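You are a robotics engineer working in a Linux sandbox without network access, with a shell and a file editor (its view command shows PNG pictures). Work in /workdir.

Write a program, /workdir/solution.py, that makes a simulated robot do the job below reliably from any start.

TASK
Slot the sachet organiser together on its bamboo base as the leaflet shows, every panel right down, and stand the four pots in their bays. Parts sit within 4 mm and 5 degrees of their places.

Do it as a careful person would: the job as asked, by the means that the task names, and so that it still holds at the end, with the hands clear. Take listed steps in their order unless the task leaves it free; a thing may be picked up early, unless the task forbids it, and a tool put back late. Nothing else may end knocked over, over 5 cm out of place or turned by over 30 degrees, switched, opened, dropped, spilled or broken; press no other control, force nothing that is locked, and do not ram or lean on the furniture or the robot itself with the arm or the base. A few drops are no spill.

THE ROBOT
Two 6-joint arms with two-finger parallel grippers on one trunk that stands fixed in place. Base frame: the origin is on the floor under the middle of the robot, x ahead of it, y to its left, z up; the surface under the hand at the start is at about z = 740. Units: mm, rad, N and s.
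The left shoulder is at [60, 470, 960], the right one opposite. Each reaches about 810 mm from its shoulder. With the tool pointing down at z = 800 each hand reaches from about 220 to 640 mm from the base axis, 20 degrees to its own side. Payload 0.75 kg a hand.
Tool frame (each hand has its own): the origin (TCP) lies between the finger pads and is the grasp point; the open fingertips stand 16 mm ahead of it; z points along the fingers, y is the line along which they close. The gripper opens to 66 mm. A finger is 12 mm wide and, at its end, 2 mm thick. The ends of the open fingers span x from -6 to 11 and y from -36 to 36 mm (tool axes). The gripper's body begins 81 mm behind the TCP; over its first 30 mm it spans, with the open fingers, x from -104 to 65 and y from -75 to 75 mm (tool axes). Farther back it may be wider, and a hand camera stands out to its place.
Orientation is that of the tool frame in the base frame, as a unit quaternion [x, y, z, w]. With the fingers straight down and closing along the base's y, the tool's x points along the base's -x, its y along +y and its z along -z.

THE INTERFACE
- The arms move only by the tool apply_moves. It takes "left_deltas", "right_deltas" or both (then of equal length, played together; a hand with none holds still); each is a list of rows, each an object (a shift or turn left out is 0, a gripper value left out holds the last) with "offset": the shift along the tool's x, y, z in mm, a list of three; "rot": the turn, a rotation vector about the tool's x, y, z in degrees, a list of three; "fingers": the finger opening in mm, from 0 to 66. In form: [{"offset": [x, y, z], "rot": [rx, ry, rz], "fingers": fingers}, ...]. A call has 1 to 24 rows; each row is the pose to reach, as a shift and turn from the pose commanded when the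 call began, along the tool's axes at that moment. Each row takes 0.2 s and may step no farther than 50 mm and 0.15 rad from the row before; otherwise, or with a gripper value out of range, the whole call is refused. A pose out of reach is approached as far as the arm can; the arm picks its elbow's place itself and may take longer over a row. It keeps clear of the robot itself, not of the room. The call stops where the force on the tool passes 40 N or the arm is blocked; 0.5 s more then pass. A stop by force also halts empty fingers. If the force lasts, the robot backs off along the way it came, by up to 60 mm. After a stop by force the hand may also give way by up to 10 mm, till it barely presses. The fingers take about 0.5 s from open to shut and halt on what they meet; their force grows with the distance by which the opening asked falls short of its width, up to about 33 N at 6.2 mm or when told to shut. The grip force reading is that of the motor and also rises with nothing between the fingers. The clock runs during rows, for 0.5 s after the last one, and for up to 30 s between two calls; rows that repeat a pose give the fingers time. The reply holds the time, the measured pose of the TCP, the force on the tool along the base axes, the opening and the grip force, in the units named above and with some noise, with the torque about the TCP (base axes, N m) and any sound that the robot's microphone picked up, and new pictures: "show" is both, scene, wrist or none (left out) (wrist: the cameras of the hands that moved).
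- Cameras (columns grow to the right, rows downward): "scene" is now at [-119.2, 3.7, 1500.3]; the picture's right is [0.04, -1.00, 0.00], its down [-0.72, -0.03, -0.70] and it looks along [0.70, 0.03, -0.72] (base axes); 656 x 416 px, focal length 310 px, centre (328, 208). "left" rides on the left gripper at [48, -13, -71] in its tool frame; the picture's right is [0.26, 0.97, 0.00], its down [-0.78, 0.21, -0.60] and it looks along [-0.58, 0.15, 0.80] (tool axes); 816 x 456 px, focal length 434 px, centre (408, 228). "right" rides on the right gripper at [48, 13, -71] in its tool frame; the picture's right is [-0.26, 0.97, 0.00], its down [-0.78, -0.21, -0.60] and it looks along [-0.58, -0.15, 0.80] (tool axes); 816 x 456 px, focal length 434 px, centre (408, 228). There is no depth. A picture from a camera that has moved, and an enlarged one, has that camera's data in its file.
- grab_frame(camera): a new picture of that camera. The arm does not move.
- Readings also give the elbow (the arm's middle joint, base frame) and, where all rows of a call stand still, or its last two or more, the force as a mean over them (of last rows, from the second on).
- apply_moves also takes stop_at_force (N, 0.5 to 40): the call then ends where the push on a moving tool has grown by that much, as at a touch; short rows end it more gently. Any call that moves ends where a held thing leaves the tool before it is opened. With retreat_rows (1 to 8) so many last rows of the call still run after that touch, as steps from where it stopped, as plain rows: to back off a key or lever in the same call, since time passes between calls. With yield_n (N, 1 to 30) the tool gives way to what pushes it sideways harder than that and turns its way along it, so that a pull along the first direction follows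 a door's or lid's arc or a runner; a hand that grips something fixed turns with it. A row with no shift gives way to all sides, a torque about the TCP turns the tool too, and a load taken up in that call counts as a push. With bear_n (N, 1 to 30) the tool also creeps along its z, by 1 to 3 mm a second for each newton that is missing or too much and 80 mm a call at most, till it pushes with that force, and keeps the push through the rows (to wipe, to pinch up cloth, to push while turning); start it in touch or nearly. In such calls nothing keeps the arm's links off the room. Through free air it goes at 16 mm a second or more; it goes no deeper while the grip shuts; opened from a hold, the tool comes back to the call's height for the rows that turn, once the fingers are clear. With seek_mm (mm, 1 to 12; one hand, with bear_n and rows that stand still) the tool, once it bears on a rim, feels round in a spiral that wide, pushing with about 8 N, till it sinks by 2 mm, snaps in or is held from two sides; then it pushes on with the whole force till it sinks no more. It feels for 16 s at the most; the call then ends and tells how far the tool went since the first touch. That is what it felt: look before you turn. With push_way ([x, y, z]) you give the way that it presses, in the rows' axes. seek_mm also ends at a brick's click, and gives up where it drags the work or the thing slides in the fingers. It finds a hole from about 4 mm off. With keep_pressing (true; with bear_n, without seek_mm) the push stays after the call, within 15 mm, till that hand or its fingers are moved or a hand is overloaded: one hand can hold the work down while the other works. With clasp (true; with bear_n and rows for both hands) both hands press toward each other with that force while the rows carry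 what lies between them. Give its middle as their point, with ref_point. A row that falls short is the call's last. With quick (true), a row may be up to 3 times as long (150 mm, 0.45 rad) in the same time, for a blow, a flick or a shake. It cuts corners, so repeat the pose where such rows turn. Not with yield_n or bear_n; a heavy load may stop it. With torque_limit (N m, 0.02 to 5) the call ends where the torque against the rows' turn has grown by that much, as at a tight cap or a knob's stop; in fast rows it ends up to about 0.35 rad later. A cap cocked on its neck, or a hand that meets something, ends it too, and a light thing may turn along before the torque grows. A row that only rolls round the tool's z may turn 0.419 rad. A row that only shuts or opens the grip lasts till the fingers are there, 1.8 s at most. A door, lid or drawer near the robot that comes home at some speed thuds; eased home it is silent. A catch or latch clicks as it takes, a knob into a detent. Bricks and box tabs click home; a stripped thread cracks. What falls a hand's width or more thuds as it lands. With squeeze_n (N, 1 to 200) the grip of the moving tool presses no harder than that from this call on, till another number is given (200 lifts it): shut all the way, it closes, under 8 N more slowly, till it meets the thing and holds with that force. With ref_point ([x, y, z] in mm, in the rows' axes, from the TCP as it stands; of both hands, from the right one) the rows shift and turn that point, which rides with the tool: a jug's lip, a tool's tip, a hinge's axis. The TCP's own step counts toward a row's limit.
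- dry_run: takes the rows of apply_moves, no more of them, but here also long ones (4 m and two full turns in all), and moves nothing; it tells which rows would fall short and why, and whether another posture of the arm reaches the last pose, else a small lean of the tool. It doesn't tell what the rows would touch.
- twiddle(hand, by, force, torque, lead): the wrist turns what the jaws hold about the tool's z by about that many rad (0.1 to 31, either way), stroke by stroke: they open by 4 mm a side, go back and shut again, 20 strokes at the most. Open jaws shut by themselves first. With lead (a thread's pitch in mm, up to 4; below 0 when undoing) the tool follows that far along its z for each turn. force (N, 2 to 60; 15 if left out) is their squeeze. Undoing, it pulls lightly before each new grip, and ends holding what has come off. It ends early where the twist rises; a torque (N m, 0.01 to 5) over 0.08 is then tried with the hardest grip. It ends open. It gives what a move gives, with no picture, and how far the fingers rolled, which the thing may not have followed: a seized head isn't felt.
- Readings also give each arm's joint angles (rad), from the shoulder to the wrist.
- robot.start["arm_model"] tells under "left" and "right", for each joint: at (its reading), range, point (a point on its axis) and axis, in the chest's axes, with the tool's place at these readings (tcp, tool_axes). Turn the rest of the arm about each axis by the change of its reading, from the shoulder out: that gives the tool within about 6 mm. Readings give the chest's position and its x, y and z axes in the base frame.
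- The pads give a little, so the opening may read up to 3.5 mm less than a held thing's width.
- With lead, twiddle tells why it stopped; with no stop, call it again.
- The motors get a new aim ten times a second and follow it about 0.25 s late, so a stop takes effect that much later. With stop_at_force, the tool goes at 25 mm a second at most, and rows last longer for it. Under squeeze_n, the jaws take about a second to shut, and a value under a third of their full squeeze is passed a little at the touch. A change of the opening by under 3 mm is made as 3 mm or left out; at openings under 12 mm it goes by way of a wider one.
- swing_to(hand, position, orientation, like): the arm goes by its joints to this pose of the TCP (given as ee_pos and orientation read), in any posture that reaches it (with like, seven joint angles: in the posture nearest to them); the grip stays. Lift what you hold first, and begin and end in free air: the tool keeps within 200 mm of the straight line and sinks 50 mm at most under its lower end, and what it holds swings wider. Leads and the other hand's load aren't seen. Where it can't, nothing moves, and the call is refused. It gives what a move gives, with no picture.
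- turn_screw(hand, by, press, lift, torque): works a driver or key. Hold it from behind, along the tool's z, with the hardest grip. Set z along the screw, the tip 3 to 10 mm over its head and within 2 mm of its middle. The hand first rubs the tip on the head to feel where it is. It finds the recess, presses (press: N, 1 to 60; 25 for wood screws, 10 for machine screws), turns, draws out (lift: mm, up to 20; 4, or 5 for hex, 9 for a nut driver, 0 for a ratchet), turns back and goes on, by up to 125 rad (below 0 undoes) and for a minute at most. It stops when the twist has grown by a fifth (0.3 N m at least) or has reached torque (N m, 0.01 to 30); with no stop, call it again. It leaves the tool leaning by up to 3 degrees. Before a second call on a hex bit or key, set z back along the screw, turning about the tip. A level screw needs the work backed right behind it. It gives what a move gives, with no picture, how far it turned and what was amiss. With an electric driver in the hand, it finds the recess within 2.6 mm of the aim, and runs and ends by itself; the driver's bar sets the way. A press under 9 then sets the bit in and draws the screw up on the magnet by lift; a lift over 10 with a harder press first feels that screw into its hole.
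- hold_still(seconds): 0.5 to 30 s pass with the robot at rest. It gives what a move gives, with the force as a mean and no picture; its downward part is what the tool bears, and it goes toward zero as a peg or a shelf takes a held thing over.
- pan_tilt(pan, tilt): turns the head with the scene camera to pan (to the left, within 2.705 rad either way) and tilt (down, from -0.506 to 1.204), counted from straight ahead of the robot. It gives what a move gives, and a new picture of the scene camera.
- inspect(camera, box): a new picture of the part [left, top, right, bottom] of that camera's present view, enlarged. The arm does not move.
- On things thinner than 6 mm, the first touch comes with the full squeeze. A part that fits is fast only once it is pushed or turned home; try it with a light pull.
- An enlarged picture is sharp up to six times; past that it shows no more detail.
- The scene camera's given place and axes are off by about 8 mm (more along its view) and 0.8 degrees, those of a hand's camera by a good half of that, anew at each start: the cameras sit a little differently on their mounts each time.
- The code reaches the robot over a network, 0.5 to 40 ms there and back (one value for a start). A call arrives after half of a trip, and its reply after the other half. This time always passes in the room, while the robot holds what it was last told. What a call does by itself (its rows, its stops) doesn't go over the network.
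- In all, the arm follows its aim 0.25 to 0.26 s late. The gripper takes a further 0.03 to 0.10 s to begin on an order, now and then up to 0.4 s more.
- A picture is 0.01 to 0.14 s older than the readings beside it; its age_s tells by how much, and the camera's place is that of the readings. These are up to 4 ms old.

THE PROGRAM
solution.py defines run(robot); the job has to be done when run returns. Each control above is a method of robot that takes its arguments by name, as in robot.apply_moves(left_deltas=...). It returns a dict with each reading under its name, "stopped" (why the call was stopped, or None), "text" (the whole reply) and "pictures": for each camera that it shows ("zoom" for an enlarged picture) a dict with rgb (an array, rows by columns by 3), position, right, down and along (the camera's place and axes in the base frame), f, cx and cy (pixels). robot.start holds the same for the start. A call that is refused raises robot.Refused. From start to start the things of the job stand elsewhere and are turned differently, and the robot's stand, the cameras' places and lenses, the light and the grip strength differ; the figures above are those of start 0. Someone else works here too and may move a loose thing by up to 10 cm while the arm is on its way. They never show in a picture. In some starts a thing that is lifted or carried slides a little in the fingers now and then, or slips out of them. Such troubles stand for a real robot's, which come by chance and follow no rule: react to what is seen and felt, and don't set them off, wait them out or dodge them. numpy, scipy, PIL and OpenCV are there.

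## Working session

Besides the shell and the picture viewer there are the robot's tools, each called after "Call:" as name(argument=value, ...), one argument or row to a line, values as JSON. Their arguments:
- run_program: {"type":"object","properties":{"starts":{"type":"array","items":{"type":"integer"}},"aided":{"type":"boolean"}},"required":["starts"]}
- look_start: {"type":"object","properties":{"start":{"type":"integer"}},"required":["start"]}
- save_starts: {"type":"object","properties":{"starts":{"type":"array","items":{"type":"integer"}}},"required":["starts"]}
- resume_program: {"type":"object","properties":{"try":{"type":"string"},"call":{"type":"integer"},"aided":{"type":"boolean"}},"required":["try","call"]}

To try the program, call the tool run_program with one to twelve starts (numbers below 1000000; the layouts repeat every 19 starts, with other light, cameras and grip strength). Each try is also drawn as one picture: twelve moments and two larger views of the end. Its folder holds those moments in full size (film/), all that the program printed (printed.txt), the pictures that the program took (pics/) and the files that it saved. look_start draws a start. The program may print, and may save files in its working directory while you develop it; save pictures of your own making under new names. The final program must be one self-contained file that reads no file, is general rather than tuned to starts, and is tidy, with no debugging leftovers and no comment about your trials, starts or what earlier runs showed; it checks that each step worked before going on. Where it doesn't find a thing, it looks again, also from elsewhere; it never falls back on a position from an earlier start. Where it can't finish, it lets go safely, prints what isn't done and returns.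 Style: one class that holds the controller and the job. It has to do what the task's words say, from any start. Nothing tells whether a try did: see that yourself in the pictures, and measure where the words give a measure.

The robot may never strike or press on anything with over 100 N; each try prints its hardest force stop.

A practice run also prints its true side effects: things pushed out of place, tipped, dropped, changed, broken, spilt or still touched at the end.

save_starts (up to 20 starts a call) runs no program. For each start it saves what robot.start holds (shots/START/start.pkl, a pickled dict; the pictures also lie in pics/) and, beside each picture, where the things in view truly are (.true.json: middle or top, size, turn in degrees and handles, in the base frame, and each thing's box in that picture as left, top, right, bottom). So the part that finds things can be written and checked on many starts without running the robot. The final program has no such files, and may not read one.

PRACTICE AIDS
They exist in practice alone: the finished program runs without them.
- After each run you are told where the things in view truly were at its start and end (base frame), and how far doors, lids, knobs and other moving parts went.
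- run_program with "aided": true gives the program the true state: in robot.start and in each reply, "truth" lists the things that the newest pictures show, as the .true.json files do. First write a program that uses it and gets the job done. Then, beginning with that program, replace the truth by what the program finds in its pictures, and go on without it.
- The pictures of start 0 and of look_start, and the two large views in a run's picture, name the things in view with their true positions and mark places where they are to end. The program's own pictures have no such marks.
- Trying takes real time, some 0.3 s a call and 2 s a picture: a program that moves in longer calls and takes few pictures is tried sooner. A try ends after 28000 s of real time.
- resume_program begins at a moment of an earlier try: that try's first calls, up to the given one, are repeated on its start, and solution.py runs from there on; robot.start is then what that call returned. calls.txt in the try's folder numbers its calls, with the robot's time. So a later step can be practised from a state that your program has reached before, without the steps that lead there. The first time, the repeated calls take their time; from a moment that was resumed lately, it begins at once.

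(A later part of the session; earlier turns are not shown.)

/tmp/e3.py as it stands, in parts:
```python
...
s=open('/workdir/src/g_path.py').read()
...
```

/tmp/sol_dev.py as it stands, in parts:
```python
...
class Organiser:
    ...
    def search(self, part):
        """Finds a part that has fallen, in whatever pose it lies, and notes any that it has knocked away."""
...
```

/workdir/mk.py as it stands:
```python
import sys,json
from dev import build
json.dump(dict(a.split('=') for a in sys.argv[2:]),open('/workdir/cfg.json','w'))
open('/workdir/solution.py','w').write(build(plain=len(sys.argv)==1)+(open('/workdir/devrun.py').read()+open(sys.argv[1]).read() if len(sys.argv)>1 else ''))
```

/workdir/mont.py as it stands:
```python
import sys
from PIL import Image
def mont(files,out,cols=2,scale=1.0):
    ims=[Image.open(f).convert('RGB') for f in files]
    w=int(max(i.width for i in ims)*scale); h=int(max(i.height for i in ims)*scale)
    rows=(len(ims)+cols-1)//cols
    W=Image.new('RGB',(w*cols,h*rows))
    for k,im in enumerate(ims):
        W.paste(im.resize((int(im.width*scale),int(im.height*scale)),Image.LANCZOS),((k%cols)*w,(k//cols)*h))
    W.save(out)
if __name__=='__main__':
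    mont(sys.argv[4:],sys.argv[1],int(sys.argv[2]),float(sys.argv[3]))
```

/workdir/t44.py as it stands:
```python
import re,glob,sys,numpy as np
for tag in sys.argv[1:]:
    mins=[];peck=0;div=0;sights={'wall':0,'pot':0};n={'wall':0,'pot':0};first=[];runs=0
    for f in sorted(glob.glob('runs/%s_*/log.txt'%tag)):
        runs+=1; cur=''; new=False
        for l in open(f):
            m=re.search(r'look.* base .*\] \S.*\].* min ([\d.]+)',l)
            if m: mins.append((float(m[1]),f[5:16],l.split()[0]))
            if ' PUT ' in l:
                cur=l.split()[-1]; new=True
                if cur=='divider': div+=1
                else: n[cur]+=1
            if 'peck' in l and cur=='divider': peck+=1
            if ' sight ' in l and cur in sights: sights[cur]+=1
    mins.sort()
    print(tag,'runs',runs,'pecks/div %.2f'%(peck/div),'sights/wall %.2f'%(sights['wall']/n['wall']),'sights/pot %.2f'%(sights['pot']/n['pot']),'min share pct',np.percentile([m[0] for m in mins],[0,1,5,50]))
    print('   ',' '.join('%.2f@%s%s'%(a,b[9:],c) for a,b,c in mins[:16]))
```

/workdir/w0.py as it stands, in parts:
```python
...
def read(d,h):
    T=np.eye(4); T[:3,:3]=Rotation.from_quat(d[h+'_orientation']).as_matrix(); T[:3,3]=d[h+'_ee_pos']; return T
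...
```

Call:
run_program(
  starts=[90,47,92,93,94,95,96,97,98,99],
  aided=true,
)

```text
start 90: the program ran to its end; ended at 781 s after 519 calls; force stops 0; side effects: none; picture: runs/028_start90/film.png
truly, at the start (base frame, mm): organiser base middle [455.0, 150.0, 749.0], turned -90.0 degrees; organiser divider middle [440.0, 539.0, 800.0], turned -106.0 degrees; organiser divider middle [429.0, 503.0, 800.0], turned -106.0 degrees; organiser divider middle [418.0, 466.0, 800.0], turned -106.0 degrees; organiser divider middle [407.0, 430.0, 800.0], turned -106.0 degrees; organiser divider middle [397.0, 393.0, 800.0], turned -106.0 degrees; notched organiser wall middle [434.0, -70.0, 767.0], turned 3.0 degrees; low organiser wall middle [439.0, -150.0, 778.0], turned 3.0 degrees; tall organiser wall middle [436.0, -110.0, 790.0], turned 3.0 degrees; yellow sugar pot middle [560.0, -227.0, 799.0], turned 7.0 degrees; green tea pot middle [321.0, 205.0, 799.0], turned -165.0 degrees; blue coffee pot middle [463.0, -267.0, 799.0], turned -179.0 degrees; red straw pot middle [299.0, 60.0, 799.0], turned 52.0 degrees; divider holder middle [418.0, 466.0, 749.0], turned -106.0 degrees; wall holder middle [436.0, -110.0, 748.0], turned -87.0 degrees; leaflet middle [767.0, 173.0, 873.0], turned -97.0 degrees
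truly, at the end (base frame, mm): organiser base middle [325.0, 121.0, 749.0], turned -89.0 degrees; organiser divider middle [327.0, -3.0, 800.0], turned -89.0 degrees; organiser divider middle [326.0, 59.0, 800.0], turned -89.0 degrees; organiser divider middle [325.0, 121.0, 800.0], turned -89.0 degrees; organiser divider middle [324.0, 183.0, 800.0], turned -89.0 degrees; organiser divider middle [323.0, 245.0, 800.0], turned -89.0 degrees; notched organiser wall middle [263.0, 119.0, 781.0], turned 91.0 degrees; low organiser wall middle [325.0, 120.0, 792.0], turned 91.0 degrees; tall organiser wall middle [387.0, 121.0, 804.0], turned 91.0 degrees; yellow sugar pot middle [356.0, 214.0, 817.0], turned 91.0 degrees; green tea pot middle [356.0, 151.0, 817.0], turned -179.0 degrees; blue coffee pot middle [358.0, 90.0, 817.0], turned -179.0 degrees; red straw pot middle [359.0, 29.0, 817.0], turned 1.0 degrees; divider holder middle [418.0, 466.0, 749.0], turned -106.0 degrees
The organiser is together and the pots stand in their bays.

start 47: the program ran to its end; ended at 1029 s after 671 calls; force stops 0; side effects: none; picture: runs/028_start47/film.png
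truly, at the start (base frame, mm): organiser base middle [551.0, 105.0, 749.0], turned -86.0 degrees; organiser divider middle [632.0, 475.0, 800.0], turned -109.0 degrees; organiser divider middle [619.0, 439.0, 800.0], turned -109.0 degrees; organiser divider middle [607.0, 403.0, 800.0], turned -109.0 degrees; organiser divider middle [595.0, 367.0, 800.0], turned -109.0 degrees; organiser divider middle [583.0, 331.0, 800.0], turned -109.0 degrees; notched organiser wall middle [491.0, -116.0, 767.0], turned 11.0 degrees; low organiser wall middle [506.0, -194.0, 778.0], turned 11.0 degrees; tall organiser wall middle [498.0, -155.0, 790.0], turned 11.0 degrees; yellow sugar pot middle [589.0, -305.0, 799.0], turned 105.0 degrees; green tea pot middle [358.0, 148.0, 799.0], turned 42.0 degrees; blue coffee pot middle [447.0, -334.0, 799.0], turned -25.0 degrees; red straw pot middle [394.0, -7.0, 799.0], turned -108.0 degrees; wall holder middle [498.0, -155.0, 748.0], turned -79.0 degrees
truly, at the end (base frame, mm): organiser base middle [386.0, 89.0, 749.0], turned -91.0 degrees; organiser divider middle [384.0, -35.0, 800.0], turned -91.0 degrees; organiser divider middle [385.0, 27.0, 800.0], turned -91.0 degrees; organiser divider middle [386.0, 89.0, 800.0], turned -91.0 degrees; organiser divider middle [386.0, 151.0, 800.0], turned -91.0 degrees; organiser divider middle [387.0, 213.0, 800.0], turned -91.0 degrees; notched organiser wall middle [323.0, 90.0, 781.0], turned 89.0 degrees; low organiser wall middle [385.0, 89.0, 792.0], turned 89.0 degrees; tall organiser wall middle [448.0, 89.0, 804.0], turned 89.0 degrees; yellow sugar pot middle [418.0, 180.0, 817.0], turned 90.0 degrees; green tea pot middle [416.0, 119.0, 817.0], turned 0.0 degrees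; blue coffee pot middle [415.0, 58.0, 817.0], turned 90.0 degrees; red straw pot middle [415.0, -4.0, 817.0], turned -90.0 degrees
Mishap: the left arm was stopped: stopped in row 9 (left hand): the held thing left the tool; the commanded pose is now the measured one.
Mishap: the left arm was stopped: stopped in row 5 (left hand): the held thing left the tool; the commanded pose is now the measured one.
The organiser is together and the pots stand in their bays.

start 92: the program ran to its end; ended at 780 s after 536 calls; force stops 0; side effects: none; picture: runs/028_start92/film.png
truly, at the start (base frame, mm): organiser base middle [487.0, 125.0, 749.0], turned -99.0 degrees; organiser divider middle [459.0, 510.0, 800.0], turned -88.0 degrees; organiser divider middle [460.0, 472.0, 800.0], turned -88.0 degrees; organiser divider middle [462.0, 434.0, 800.0], turned -88.0 degrees; organiser divider middle [463.0, 396.0, 800.0], turned -88.0 degrees; organiser divider middle [464.0, 358.0, 800.0], turned -88.0 degrees; notched organiser wall middle [491.0, -96.0, 767.0], turned -4.0 degrees; low organiser wall middle [486.0, -176.0, 778.0], turned -4.0 degrees; tall organiser wall middle [489.0, -136.0, 790.0], turned -4.0 degrees; yellow sugar pot middle [460.0, -300.0, 799.0], turned 114.0 degrees; green tea pot middle [319.0, 274.0, 799.0], turned 127.0 degrees; blue coffee pot middle [327.0, -292.0, 799.0], turned -8.0 degrees; red straw pot middle [304.0, 121.0, 799.0], turned -49.0 degrees; wall holder middle [489.0, -136.0, 748.0], turned -94.0 degrees; divider holder middle [462.0, 434.0, 749.0], turned -88.0 degrees; leaflet middle [750.0, 173.0, 873.0], turned -83.0 degrees
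truly, at the end (base frame, mm): organiser base middle [325.0, 105.0, 749.0], turned -90.0 degrees; organiser divider middle [324.0, -19.0, 800.0], turned -90.0 degrees; organiser divider middle [324.0, 43.0, 800.0], turned -90.0 degrees; organiser divider middle [324.0, 105.0, 800.0], turned -90.0 degrees; organiser divider middle [325.0, 167.0, 800.0], turned -90.0 degrees; organiser divider middle [325.0, 229.0, 800.0], turned -90.0 degrees; notched organiser wall middle [262.0, 105.0, 781.0], turned 90.0 degrees; low organiser wall middle [324.0, 105.0, 792.0], turned 90.0 degrees; tall organiser wall middle [386.0, 105.0, 804.0], turned 90.0 degrees; yellow sugar pot middle [356.0, 197.0, 817.0], turned 90.0 degrees; green tea pot middle [356.0, 135.0, 817.0], turned 90.0 degrees; blue coffee pot middle [357.0, 75.0, 817.0], turned 90.0 degrees; red straw pot middle [357.0, 10.0, 817.0], turned -90.0 degrees; divider holder middle [462.0, 434.0, 749.0], turned -88.0 degrees
The organiser is together and the pots stand in their bays.

start 93: the program ran to its end; ended at 777 s after 537 calls; force stops 0; side effects: none; picture: runs/028_start93/film.png
truly, at the start (base frame, mm): organiser base middle [530.0, 102.0, 749.0], turned -85.0 degrees; organiser divider middle [497.0, 476.0, 800.0], turned -107.0 degrees; organiser divider middle [486.0, 440.0, 800.0], turned -107.0 degrees; organiser divider middle [474.0, 404.0, 800.0], turned -107.0 degrees; organiser divider middle [463.0, 367.0, 800.0], turned -107.0 degrees; organiser divider middle [452.0, 331.0, 800.0], turned -107.0 degrees; notched organiser wall middle [485.0, -105.0, 767.0], turned 0.0 degrees; low organiser wall middle [485.0, -185.0, 778.0], turned 0.0 degrees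; tall organiser wall middle [485.0, -145.0, 790.0], turned 0.0 degrees; yellow sugar pot middle [621.0, -279.0, 799.0], turned -42.0 degrees; green tea pot middle [351.0, 121.0, 799.0], turned -70.0 degrees; blue coffee pot middle [405.0, -362.0, 799.0], turned -116.0 degrees; red straw pot middle [383.0, -19.0, 799.0], turned 100.0 degrees; wall holder middle [485.0, -145.0, 748.0], turned -90.0 degrees; divider holder middle [474.0, 404.0, 749.0], turned -107.0 degrees
truly, at the end (base frame, mm): organiser base middle [377.0, 90.0, 749.0], turned -93.0 degrees; organiser divider middle [370.0, -33.0, 800.0], turned -93.0 degrees; organiser divider middle [373.0, 29.0, 800.0], turned -93.0 degrees; organiser divider middle [376.0, 90.0, 800.0], turned -93.0 degrees; organiser divider middle [380.0, 152.0, 800.0], turned -93.0 degrees; organiser divider middle [383.0, 214.0, 800.0], turned -93.0 degrees; notched organiser wall middle [315.0, 93.0, 781.0], turned 87.0 degrees; low organiser wall middle [377.0, 90.0, 792.0], turned 87.0 degrees; tall organiser wall middle [438.0, 87.0, 804.0], turned 87.0 degrees; yellow sugar pot middle [412.0, 181.0, 817.0], turned -93.0 degrees; green tea pot middle [409.0, 118.0, 817.0], turned -93.0 degrees; blue coffee pot middle [407.0, 59.0, 817.0], turned 177.0 degrees; red straw pot middle [403.0, -4.0, 817.0], turned 177.0 degrees; divider holder middle [474.0, 404.0, 749.0], turned -107.0 degrees
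The organiser is together and the pots stand in their bays.

start 94: the program ran to its end; ended at 782 s after 535 calls; force stops 0; side effects: none; picture: runs/028_start94/film.png
truly, at the start (base frame, mm): organiser base middle [484.0, 130.0, 749.0], turned -89.0 degrees; organiser divider middle [518.0, 490.0, 800.0], turned -114.0 degrees; organiser divider middle [503.0, 455.0, 800.0], turned -114.0 degrees; organiser divider middle [488.0, 420.0, 800.0], turned -114.0 degrees; organiser divider middle [472.0, 386.0, 800.0], turned -114.0 degrees; organiser divider middle [457.0, 351.0, 800.0], turned -114.0 degrees; notched organiser wall middle [406.0, -136.0, 767.0], turned 2.0 degrees; low organiser wall middle [409.0, -216.0, 778.0], turned 2.0 degrees; tall organiser wall middle [407.0, -176.0, 790.0], turned 2.0 degrees; yellow sugar pot middle [549.0, -350.0, 799.0], turned -97.0 degrees; green tea pot middle [345.0, 200.0, 799.0], turned -6.0 degrees; blue coffee pot middle [446.0, -346.0, 799.0], turned 140.0 degrees; red straw pot middle [307.0, -4.0, 799.0], turned -72.0 degrees; wall holder middle [407.0, -176.0, 748.0], turned -88.0 degrees; divider holder middle [488.0, 420.0, 749.0], turned -114.0 degrees; leaflet middle [761.0, 186.0, 873.0], turned -87.0 degrees
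truly, at the end (base frame, mm): organiser base middle [330.0, 81.0, 749.0], turned -93.0 degrees; organiser divider middle [323.0, -43.0, 800.0], turned -93.0 degrees; organiser divider middle [326.0, 19.0, 800.0], turned -93.0 degrees; organiser divider middle [330.0, 81.0, 800.0], turned -93.0 degrees; organiser divider middle [333.0, 143.0, 800.0], turned -93.0 degrees; organiser divider middle [337.0, 205.0, 800.0], turned -93.0 degrees; notched organiser wall middle [268.0, 85.0, 781.0], turned 87.0 degrees; low organiser wall middle [330.0, 81.0, 792.0], turned 87.0 degrees; tall organiser wall middle [392.0, 78.0, 804.0], turned 87.0 degrees; yellow sugar pot middle [366.0, 172.0, 817.0], turned -93.0 degrees; green tea pot middle [364.0, 109.0, 817.0], turned -93.0 degrees; blue coffee pot middle [361.0, 48.0, 817.0], turned 177.0 degrees; red straw pot middle [357.0, -14.0, 817.0], turned -93.0 degrees; divider holder middle [488.0, 420.0, 749.0], turned -114.0 degrees
The organiser is together and the pots stand in their bays.

start 95: the program ran to its end; ended at 812 s after 557 calls; force stops 0; side effects: none; picture: runs/028_start95/film.png
truly, at the start (base frame, mm): organiser base middle [453.0, 147.0, 749.0], turned -83.0 degrees; organiser divider middle [483.0, 497.0, 800.0], turned -86.0 degrees; organiser divider middle [485.0, 459.0, 800.0], turned -86.0 degrees; organiser divider middle [487.0, 421.0, 800.0], turned -86.0 degrees; organiser divider middle [490.0, 383.0, 800.0], turned -86.0 degrees; organiser divider middle [492.0, 345.0, 800.0], turned -86.0 degrees; notched organiser wall middle [435.0, -105.0, 767.0], turned 0.0 degrees; low organiser wall middle [435.0, -185.0, 778.0], turned 0.0 degrees; tall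 organiser wall middle [435.0, -145.0, 790.0], turned 0.0 degrees; yellow sugar pot middle [476.0, -358.0, 799.0], turned 63.0 degrees; green tea pot middle [301.0, 203.0, 799.0], turned -95.0 degrees; blue coffee pot middle [368.0, -274.0, 799.0], turned 91.0 degrees; red straw pot middle [298.0, -32.0, 799.0], turned -17.0 degrees; wall holder middle [435.0, -145.0, 748.0], turned -90.0 degrees; divider holder middle [487.0, 421.0, 749.0], turned -86.0 degrees; leaflet middle [727.0, 16.0, 873.0], turned -93.0 degrees
truly, at the end (base frame, mm): organiser base middle [326.0, 91.0, 749.0], turned -92.0 degrees; organiser divider middle [320.0, -33.0, 800.0], turned -92.0 degrees; organiser divider middle [323.0, 29.0, 800.0], turned -92.0 degrees; organiser divider middle [325.0, 91.0, 800.0], turned -92.0 degrees; organiser divider middle [328.0, 153.0, 800.0], turned -92.0 degrees; organiser divider middle [330.0, 215.0, 800.0], turned -92.0 degrees; notched organiser wall middle [263.0, 93.0, 781.0], turned -92.0 degrees; low organiser wall middle [325.0, 91.0, 792.0], turned 88.0 degrees; tall organiser wall middle [387.0, 88.0, 804.0], turned 88.0 degrees; yellow sugar pot middle [361.0, 184.0, 817.0], turned 178.0 degrees; green tea pot middle [358.0, 121.0, 817.0], turned 178.0 degrees; blue coffee pot middle [356.0, 58.0, 817.0], turned 177.0 degrees; red straw pot middle [353.0, -4.0, 817.0], turned -2.0 degrees; divider holder middle [487.0, 421.0, 749.0], turned -86.0 degrees
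The organiser is together and the pots stand in their bays.

start 96: the program ran to its end; ended at 789 s after 534 calls; force stops 0; side effects: none; picture: runs/028_start96/film.png
truly, at the start (base frame, mm): organiser base middle [477.0, 37.0, 749.0], turned -89.0 degrees; organiser divider middle [552.0, 411.0, 800.0], turned -124.0 degrees; organiser divider middle [531.0, 379.0, 800.0], turned -124.0 degrees; organiser divider middle [510.0, 348.0, 800.0], turned -124.0 degrees; organiser divider middle [488.0, 316.0, 800.0], turned -124.0 degrees; organiser divider middle [467.0, 285.0, 800.0], turned -124.0 degrees; notched organiser wall middle [508.0, -197.0, 767.0], turned -19.0 degrees; low organiser wall middle [483.0, -272.0, 778.0], turned -19.0 degrees; tall organiser wall middle [496.0, -235.0, 790.0], turned -19.0 degrees; yellow sugar pot middle [572.0, -436.0, 799.0], turned 94.0 degrees; green tea pot middle [335.0, 173.0, 799.0], turned 0.0 degrees; blue coffee pot middle [468.0, -470.0, 799.0], turned 48.0 degrees; red straw pot middle [334.0, 9.0, 799.0], turned 128.0 degrees; wall holder middle [496.0, -235.0, 748.0], turned -109.0 degrees
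truly, at the end (base frame, mm): organiser base middle [412.0, 55.0, 749.0], turned -109.0 degrees; organiser divider middle [371.0, -62.0, 800.0], turned -109.0 degrees; organiser divider middle [391.0, -4.0, 800.0], turned -109.0 degrees; organiser divider middle [412.0, 55.0, 800.0], turned -109.0 degrees; organiser divider middle [433.0, 113.0, 800.0], turned -109.0 degrees; organiser divider middle [453.0, 172.0, 800.0], turned -109.0 degrees; notched organiser wall middle [353.0, 75.0, 781.0], turned 71.0 degrees; low organiser wall middle [412.0, 55.0, 792.0], turned 71.0 degrees; tall organiser wall middle [471.0, 35.0, 804.0], turned 71.0 degrees; yellow sugar pot middle [473.0, 132.0, 817.0], turned 71.0 degrees; green tea pot middle [451.0, 74.0, 817.0], turned -108.0 degrees; blue coffee pot middle [431.0, 17.0, 817.0], turned 72.0 degrees; red straw pot middle [411.0, -44.0, 817.0], turned 161.0 degrees
The organiser is together and the pots stand in their bays.

start 97: the program ran to its end; ended at 867 s after 579 calls; force stops 0; side effects: none; picture: runs/028_start97/film.png
truly, at the start (base frame, mm): organiser base middle [521.0, 94.0, 749.0], turned -78.0 degrees; organiser divider middle [409.0, 495.0, 800.0], turned -77.0 degrees; organiser divider middle [418.0, 458.0, 800.0], turned -77.0 degrees; organiser divider middle [426.0, 421.0, 800.0], turned -77.0 degrees; organiser divider middle [435.0, 384.0, 800.0], turned -77.0 degrees; organiser divider middle [444.0, 347.0, 800.0], turned -77.0 degrees; notched organiser wall middle [555.0, -124.0, 767.0], turned 2.0 degrees; low organiser wall middle [558.0, -204.0, 778.0], turned 2.0 degrees; tall organiser wall middle [557.0, -164.0, 790.0], turned 2.0 degrees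; yellow sugar pot middle [546.0, -308.0, 799.0], turned 74.0 degrees; green tea pot middle [333.0, 192.0, 799.0], turned -98.0 degrees; blue coffee pot middle [410.0, -377.0, 799.0], turned -151.0 degrees; red straw pot middle [347.0, 98.0, 799.0], turned -63.0 degrees; divider holder middle [426.0, 421.0, 749.0], turned -77.0 degrees; wall holder middle [557.0, -164.0, 748.0], turned -88.0 degrees
truly, at the end (base frame, mm): organiser base middle [395.0, 81.0, 749.0], turned -102.0 degrees; organiser divider middle [368.0, -40.0, 800.0], turned -102.0 degrees; organiser divider middle [381.0, 21.0, 800.0], turned -102.0 degrees; organiser divider middle [395.0, 81.0, 800.0], turned -102.0 degrees; organiser divider middle [408.0, 142.0, 800.0], turned -102.0 degrees; organiser divider middle [421.0, 202.0, 800.0], turned -102.0 degrees; notched organiser wall middle [334.0, 95.0, 781.0], turned 78.0 degrees; low organiser wall middle [395.0, 81.0, 792.0], turned 78.0 degrees; tall organiser wall middle [456.0, 68.0, 804.0], turned 78.0 degrees; yellow sugar pot middle [445.0, 164.0, 817.0], turned -13.0 degrees; green tea pot middle [431.0, 104.0, 817.0], turned 168.0 degrees; blue coffee pot middle [420.0, 45.0, 817.0], turned -12.0 degrees; red straw pot middle [405.0, -15.0, 817.0], turned -12.0 degrees; divider holder middle [426.0, 421.0, 749.0], turned -77.0 degrees
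Mishap: the right arm was stopped: stopped in row 9 (right hand): the held thing left the tool; the commanded pose is now the measured one.
The organiser is together and the pots stand in their bays.

start 98: the program ran to its end; ended at 794 s after 548 calls; force stops 0; side effects: none; picture: runs/028_start98/film.png
truly, at the start (base frame, mm): organiser base middle [489.0, 161.0, 749.0], turned -94.0 degrees; organiser divider middle [529.0, 558.0, 800.0], turned -81.0 degrees; organiser divider middle [535.0, 521.0, 800.0], turned -81.0 degrees; organiser divider middle [541.0, 483.0, 800.0], turned -81.0 degrees; organiser divider middle [546.0, 445.0, 800.0], turned -81.0 degrees; organiser divider middle [552.0, 408.0, 800.0], turned -81.0 degrees; notched organiser wall middle [527.0, -68.0, 767.0], turned 6.0 degrees; low organiser wall middle [536.0, -148.0, 778.0], turned 6.0 degrees; tall organiser wall middle [532.0, -108.0, 790.0], turned 6.0 degrees; yellow sugar pot middle [589.0, -250.0, 799.0], turned 24.0 degrees; green tea pot middle [330.0, 157.0, 799.0], turned -162.0 degrees; blue coffee pot middle [456.0, -288.0, 799.0], turned -127.0 degrees; red straw pot middle [326.0, 25.0, 799.0], turned 55.0 degrees; divider holder middle [541.0, 483.0, 749.0], turned -81.0 degrees; wall holder middle [532.0, -108.0, 748.0], turned -84.0 degrees
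truly, at the end (base frame, mm): organiser base middle [378.0, 119.0, 749.0], turned -90.0 degrees; organiser divider middle [379.0, -5.0, 800.0], turned -90.0 degrees; organiser divider middle [379.0, 57.0, 800.0], turned -90.0 degrees; organiser divider middle [378.0, 119.0, 800.0], turned -90.0 degrees; organiser divider middle [378.0, 181.0, 800.0], turned -89.0 degrees; organiser divider middle [378.0, 243.0, 800.0], turned -90.0 degrees; notched organiser wall middle [316.0, 119.0, 781.0], turned 90.0 degrees; low organiser wall middle [379.0, 119.0, 792.0], turned 90.0 degrees; tall organiser wall middle [440.0, 119.0, 804.0], turned 90.0 degrees; yellow sugar pot middle [409.0, 212.0, 817.0], turned 0.0 degrees; green tea pot middle [410.0, 150.0, 817.0], turned -179.0 degrees; blue coffee pot middle [411.0, 90.0, 817.0], turned -180.0 degrees; red straw pot middle [410.0, 25.0, 817.0], turned 1.0 degrees
The organiser is together and the pots stand in their bays.

start 99: the program ran to its end; ended at 718 s after 497 calls; force stops 0; side effects: none; picture: runs/028_start99/film.png
truly, at the start (base frame, mm): organiser base middle [492.0, 23.0, 749.0], turned -59.0 degrees; organiser divider middle [439.0, 399.0, 800.0], turned -106.0 degrees; organiser divider middle [428.0, 363.0, 800.0], turned -106.0 degrees; organiser divider middle [418.0, 326.0, 800.0], turned -106.0 degrees; organiser divider middle [407.0, 290.0, 800.0], turned -106.0 degrees; organiser divider middle [396.0, 253.0, 800.0], turned -106.0 degrees; notched organiser wall middle [434.0, -225.0, 767.0], turned -3.0 degrees; low organiser wall middle [429.0, -305.0, 778.0], turned -3.0 degrees; tall organiser wall middle [431.0, -265.0, 790.0], turned -3.0 degrees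; yellow sugar pot middle [599.0, -410.0, 799.0], turned 174.0 degrees; green tea pot middle [289.0, 14.0, 799.0], turned -36.0 degrees; blue coffee pot middle [460.0, -481.0, 799.0], turned 16.0 degrees; red straw pot middle [293.0, -120.0, 799.0], turned -162.0 degrees; wall holder middle [431.0, -265.0, 748.0], turned -93.0 degrees; divider holder middle [418.0, 326.0, 749.0], turned -106.0 degrees
truly, at the end (base frame, mm): organiser base middle [359.0, 50.0, 749.0], turned -106.0 degrees; organiser divider middle [325.0, -69.0, 800.0], turned -106.0 degrees; organiser divider middle [342.0, -10.0, 800.0], turned -106.0 degrees; organiser divider middle [359.0, 50.0, 800.0], turned -106.0 degrees; organiser divider middle [376.0, 109.0, 800.0], turned -106.0 degrees; organiser divider middle [393.0, 169.0, 800.0], turned -106.0 degrees; notched organiser wall middle [300.0, 67.0, 781.0], turned 74.0 degrees; low organiser wall middle [359.0, 49.0, 792.0], turned 74.0 degrees; tall organiser wall middle [418.0, 33.0, 804.0], turned 74.0 degrees; yellow sugar pot middle [415.0, 132.0, 817.0], turned 164.0 degrees; green tea pot middle [396.0, 70.0, 817.0], turned -106.0 degrees; blue coffee pot middle [380.0, 12.0, 817.0], turned 74.0 degrees; red straw pot middle [363.0, -47.0, 817.0], turned -106.0 degrees
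The organiser is together and the pots stand in their bays.
```

```bash
cd /workdir; python3 t44.py 026 028; grep -h TRUTH runs/028*/log.txt | cut -c1-330 | sed 's/ y0 t0//g'; grep -E "WIDE" runs/028*/log.txt | cut -c6-200; cat /tmp/syn_a.txt | wc -l; grep TROUBLE /tmp/syn_a.txt
```

```text
026 runs 10 pecks/div 1.09 sights/wall 5.16 sights/pot 4.76 min share pct [0.07   0.3211 0.5055 0.645 ]
    0.07@90[335 0.15@90[348 0.16@88[448 0.25@88[442 0.30@88[603 0.32@86[432 0.33@83[396 0.40@82[525 0.43@89[495 0.45@91[282 0.46@86[426 0.46@89[501 0.46@91[520 0.47@90[577 0.48@84[633 0.48@90[371
028 runs 10 pecks/div 1.04 sights/wall 5.00 sights/pot 4.88 min share pct [0.14 0.36 0.47 0.63]
    0.14@96[375 0.16@97[423 0.29@96[381 0.36@98[461 0.36@98[467 0.36@99[347 0.38@90[469 0.40@90[473 0.40@97[429 0.40@98[492 0.40@98[530 0.42@90[479 0.42@99[353 0.43@90[464 0.43@92[480 0.43@97[419
[671 1029s] TRUTH org[124.   0.  42.] org[62.  0. 42.] org[ 0.  0. 42.] org[-62.  -1.  42.] org[-124.   -1.   42.] not[  0. -63.  23.] y0 t1 low[ 0. -1. 34.] tal[-1. 62. 46.] yel[-92.  30.  59.] y1 t0 gre[-31.  29.  59.] y1 t0 blu[30. 30. 59.] y1 t0 red[92. 31. 59.] y1 t0
[519 781s] TRUTH org[124.  -0.  42.] org[62. -0. 42.] org[ 0.  0. 42.] org[-62.   0.  42.] org[-124.    0.   42.] not[  1. -62.  23.] low[ 1. -0. 34.] tal[ 1. 62. 46.] yel[-92.  33.  59.] gre[-29.  32.  59.] blu[32. 32. 59.] red[93. 32. 59.]
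[536 778s] TRUTH org[124.  -1.  42.] org[62. -1. 42.] org[ 0. -1. 42.] org[-62.   0.  42.] org[-124.    0.   42.] not[ -0. -63.  23.] low[ 0. -1. 34.] tal[ 0. 61. 46.] yel[-92.  31.  59.] gre[-30.  31.  59.] blu[30. 32. 59.] red[95. 32. 59.]
[537 777s] TRUTH org[123.  -1.  42.] org[61. -1. 42.] org[ 0. -1. 42.] org[-62.  -0.  42.] org[-124.   -0.   42.] not[  0. -62.  23.] y0 t1 low[ 0.  0. 34.] tal[-0. 61. 46.] yel[-93.  30.  59.] gre[-30.  30.  59.] blu[29. 32. 59.] red[93. 31. 59.]
[535 782s] TRUTH org[124.  -1.  42.] org[62. -1. 42.] org[ 0.  0. 42.] org[-62.  -0.  42.] org[-124.    1.   42.] not[ -1. -62.  23.] low[ 0.  0. 34.] tal[-0. 62. 46.] yel[-93.  31.  59.] gre[-30.  32.  59.] blu[31. 33. 59.] red[93. 32. 59.]
[557 811s] TRUTH org[124.  -2.  42.] org[62. -1. 42.] org[ 0. -1. 42.] org[-62.  -0.  42.] org[-124.   -0.   42.] not[  0. -63.  23.] low[ 0. -1. 34.] tal[ 1. 61. 46.] yel[-94.  32.  59.] gre[-31.  31.  59.] blu[32. 31. 59.] y-1 t0 red[94. 30. 59.]
[534 789s] TRUTH org[124.  -1.  42.] org[63. -1. 42.] org[ 0.  0. 42.] org[-62.   1.  42.] org[-124.    1.   42.] not[  0. -62.  23.] low[ 0.  0. 34.] tal[-0. 62. 46.] yel[-93.  33.  59.] gre[-31.  31.  59.] y1 t0 blu[30. 30. 59.] y1 t0 red[94. 31. 59.]
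[579 864s] TRUTH org[124.  -1.  42.] org[62. -1. 42.] org[-0.  0. 42.] org[-62.   0.  42.] org[-124.    0.   42.] not[ -1. -63.  23.] low[-0.  0. 34.] tal[ 0. 62. 46.] yel[-92.  32.  59.] y-1 t0 gre[-30.  30.  59.] blu[30. 32. 59.] red[92. 30. 59.]
[548 792s] TRUTH org[124.   1.  42.] org[62.  1. 42.] org[ 0.  0. 42.] org[-62.   0.  42.] y1 t0 org[-124.    0.   42.] not[ -0. -62.  23.] low[ 0.  1. 34.] tal[ 0. 62. 46.] yel[-93.  31.  59.] gre[-31.  32.  59.] y1 t0 blu[29. 33. 59.] red[94. 32. 59.] y1 t0
[497 718s] TRUTH org[124.   0.  42.] org[62.  0. 42.] org[ 0.  0. 42.] org[-61.   0.  42.] org[-124.   -0.   42.] not[ -0. -61.  23.] low[ 1.  0. 34.] tal[ 0. 61. 46.] yel[-94.  31.  59.] gre[-29.  30.  59.] blu[31. 31. 59.] red[92. 31. 59.]
028_start90/log.txt:[306 482s] look-WIDE base [ 0.  -0.2  0.   0.   0.  -0.9] tall w [ 0.3  0.2 -0.6  3.1 -2.1  3.1] l 0.3/1.0 r 0.6/2.4 | 0.49/462 0.79/355 min 0.49
028_start90/log.txt:[312 490s] look-WIDE base [ 0.1 -0.   0.   0.   0.  -0.3] tall w [-0.3  0.5  0.9 -2.8  4.2 -2.4] l 0.3/0.7 r 0.8/0.9 | 0.49/471 0.87/447 min 0.49
028_start97/log.txt:[246 392s] look-WIDE base [ 0.1  0.1  0.   0.   0.  -0.2] divide [ 10.8  -0.1 -17.5  -1.3 -80.7   1.9] l 1.4/4.5 r 2.4/2.9 | 0.96/1090 0.77/318 min 0.77
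39
```

```bash
cd /workdir; cat > t46.py <<'E'
import re,glob,sys,numpy as np
B=[];P=[]
for tag in sys.argv[1:]:
    for f in sorted(glob.glob('runs/%s_*/log.txt'%tag)):
        for l in open(f):
            m=re.search(r'look.* base .*\] (\S+).*\].*\| ([\d.]+)/(\d+) ([\d.]+)/(\d+) min',l)
            if m: B.append((float(m[2]),int(m[3]),f[5:16],l.split()[0],m[1])); P.append((float(m[4]),int(m[5]),f[5:16],l.split()[0],m[1]))
for X in (B,P):
    X.sort(); print(len(X),np.percentile([x[0] for x in X],[0,.1,1,5,50]))
    for x in X[:10]: print('  ',x)
E
python3 t46.py 016 017 018 021 026 027 028; python3 - <<'E'
import glob
from mont import mont
fs=[sorted(glob.glob('runs/028_start90/ov/0312_*_%s.jpg'%c))[-1] for c in ('left','right','scene')]
mont(fs,'/tmp/m.png',2,1.0)
E
```

```text
2382 [0.46    0.47381 0.55    0.66    0.85   ]
   (0.46, 435, '017_start14', '[337', 'tall')
   (0.47, 255, '026_start90', '[577', 'blue')
   (0.47, 403, '017_start14', '[403', 'tall')
   (0.48, 401, '017_start14', '[307', 'tall')
   (0.48, 427, '017_start14', '[368', 'tall')
   (0.49, 462, '028_start90', '[306', 'tall')
   (0.49, 471, '028_start90', '[312', 'tall')
   (0.5, 223, '026_start90', '[565', 'blue')
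   (0.5, 431, '017_start14', '[303', 'tall')
   (0.5, 484, '028_start90', '[302', 'tall')
2382 [0.51 0.53 0.64 0.69 0.83]
   (0.51, 326, '017_start9/', '[185', 'divide')
   (0.53, 334, '021_start48', '[412', 'notche')
   (0.53, 340, '028_start97', '[419', 'notche')
   (0.53, 344, '028_start96', '[371', 'notche')
   (0.55, 520, '028_start97', '[377', 'low')
   (0.59, 349, '016_start1/', '[388', 'notche')
   (0.6, 300, '026_start90', '[433', 'low')
   (0.6, 348, '026_start86', '[422', 'notche')
   (0.6, 353, '016_start4/', '[401', 'notche')
   (0.6, 361, '017_start15', '[371', 'notche')
```

View /tmp/m.png

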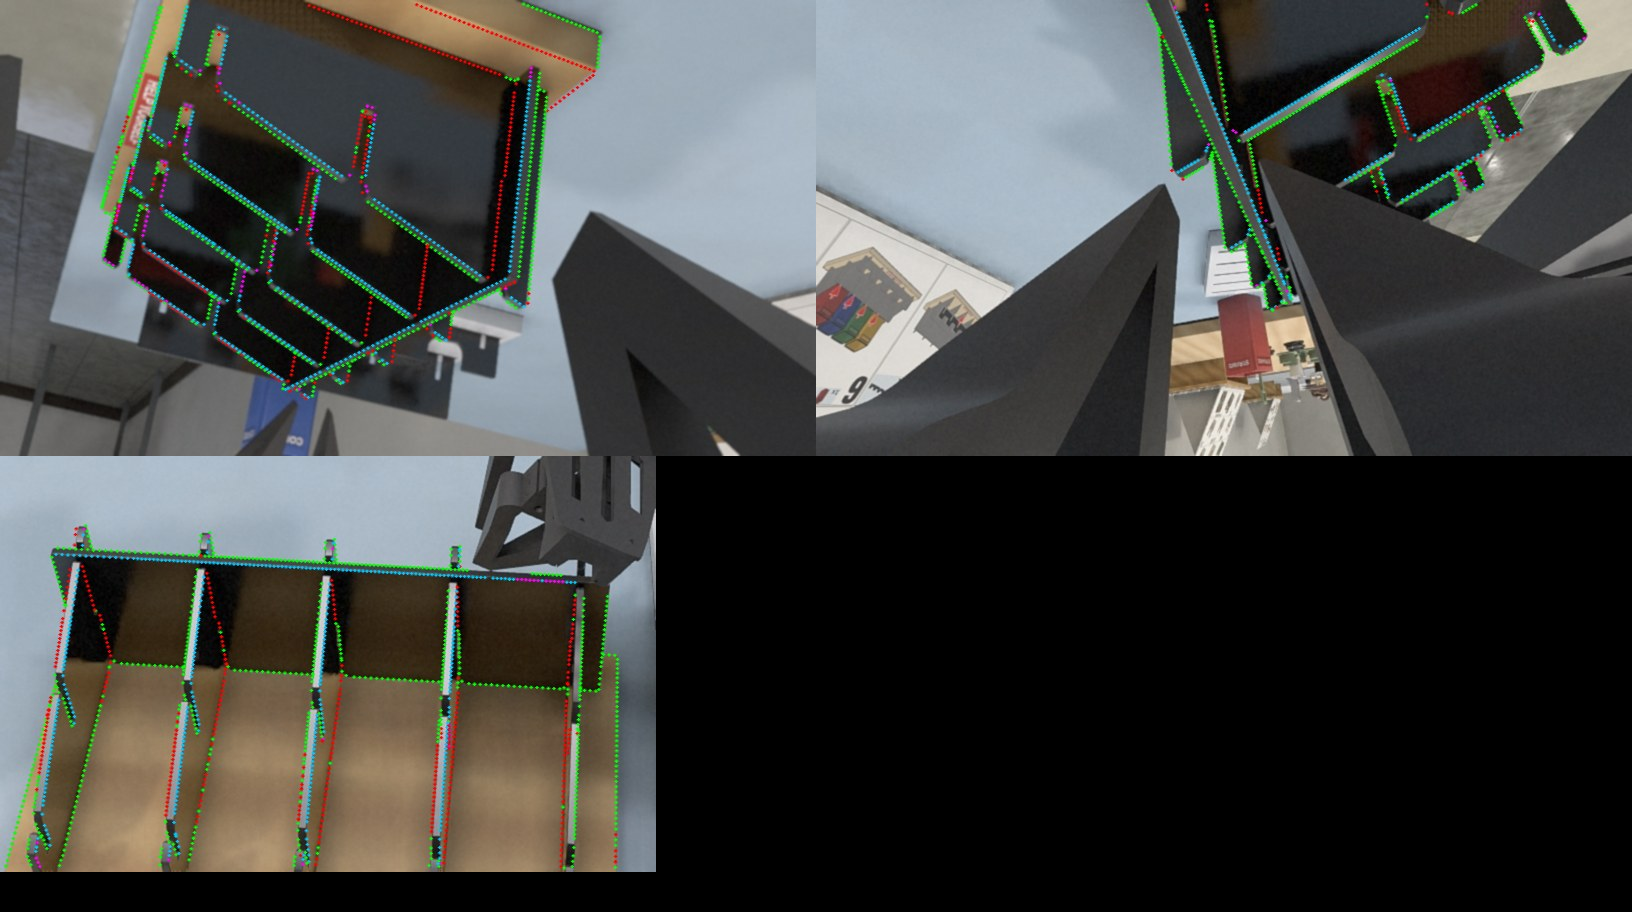

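```bash
cd /workdir; python3 mk.py; cp solution.py /tmp/final_029.py; python3 - <<'E'
import ast,re
s=open('solution.py').read(); t=ast.parse(s)
print(len(s.split('\n')),'lines; longest',max(map(len,s.split('\n'))))
print([n.name for n in t.body if isinstance(n,ast.ClassDef)])
names=[n.name for n in ast.walk(t) if isinstance(n,ast.FunctionDef)]
print('unused functions',[n for n in names if len(re.findall(r'\b%s\b'%n,s))<2])
consts=[x.id for n in t.body if isinstance(n,ast.Assign) for y in n.targets for x in ast.walk(y) if isinstance(x,ast.Name)]
print('unused constants',[n for n in consts if len(re.findall(r'\b%s\b'%n,s))<2])
print([l.strip() for l in s.split('\n') if re.search(r'open\(|truth|pickle|print\(|\btrial|\bstarts?\b.*#|#.*\bstarts?\b',l)])
E
python3 -m pyflakes solution.py 2>&1 | head -5; grep -n "#" solution.py | grep -v -- "-----"
```

```text
1902 lines; longest 119
['Record', 'Trouble', 'Organiser']
unused functions ['__init__']
unused constants []
['trials = self.support_for(part, samples, poses @ moves, views)', 'poses = np.where((trials > scores)[:, None, None], poses @ moves, poses)', 'scores = np.maximum(trials, scores)', 'print("Not in place: " + ", ".join(part.name for part in self.parts if not part.done) + ".")', 'print(f"Mishap: {trouble}.")', 'print("The organiser is together and the pots stand in their bays.")']
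python3.13: No module named pyflakes
31:# The parts. A panel's x runs along it, y through it and z up from the edge that rests on the base.
48:# Colours as (log R/G, log B/G) in neutral light.
52:# The gripper's fingers in the tool frame, for the finger on the +y side with its pad at y = 0.
65:# The arms: the wrist's reach from the shoulder, and the angles by which the joints sag and lag.
81:# What the fingers close on: a panel's faces, a pot, or the land between two grooves or slots.
```

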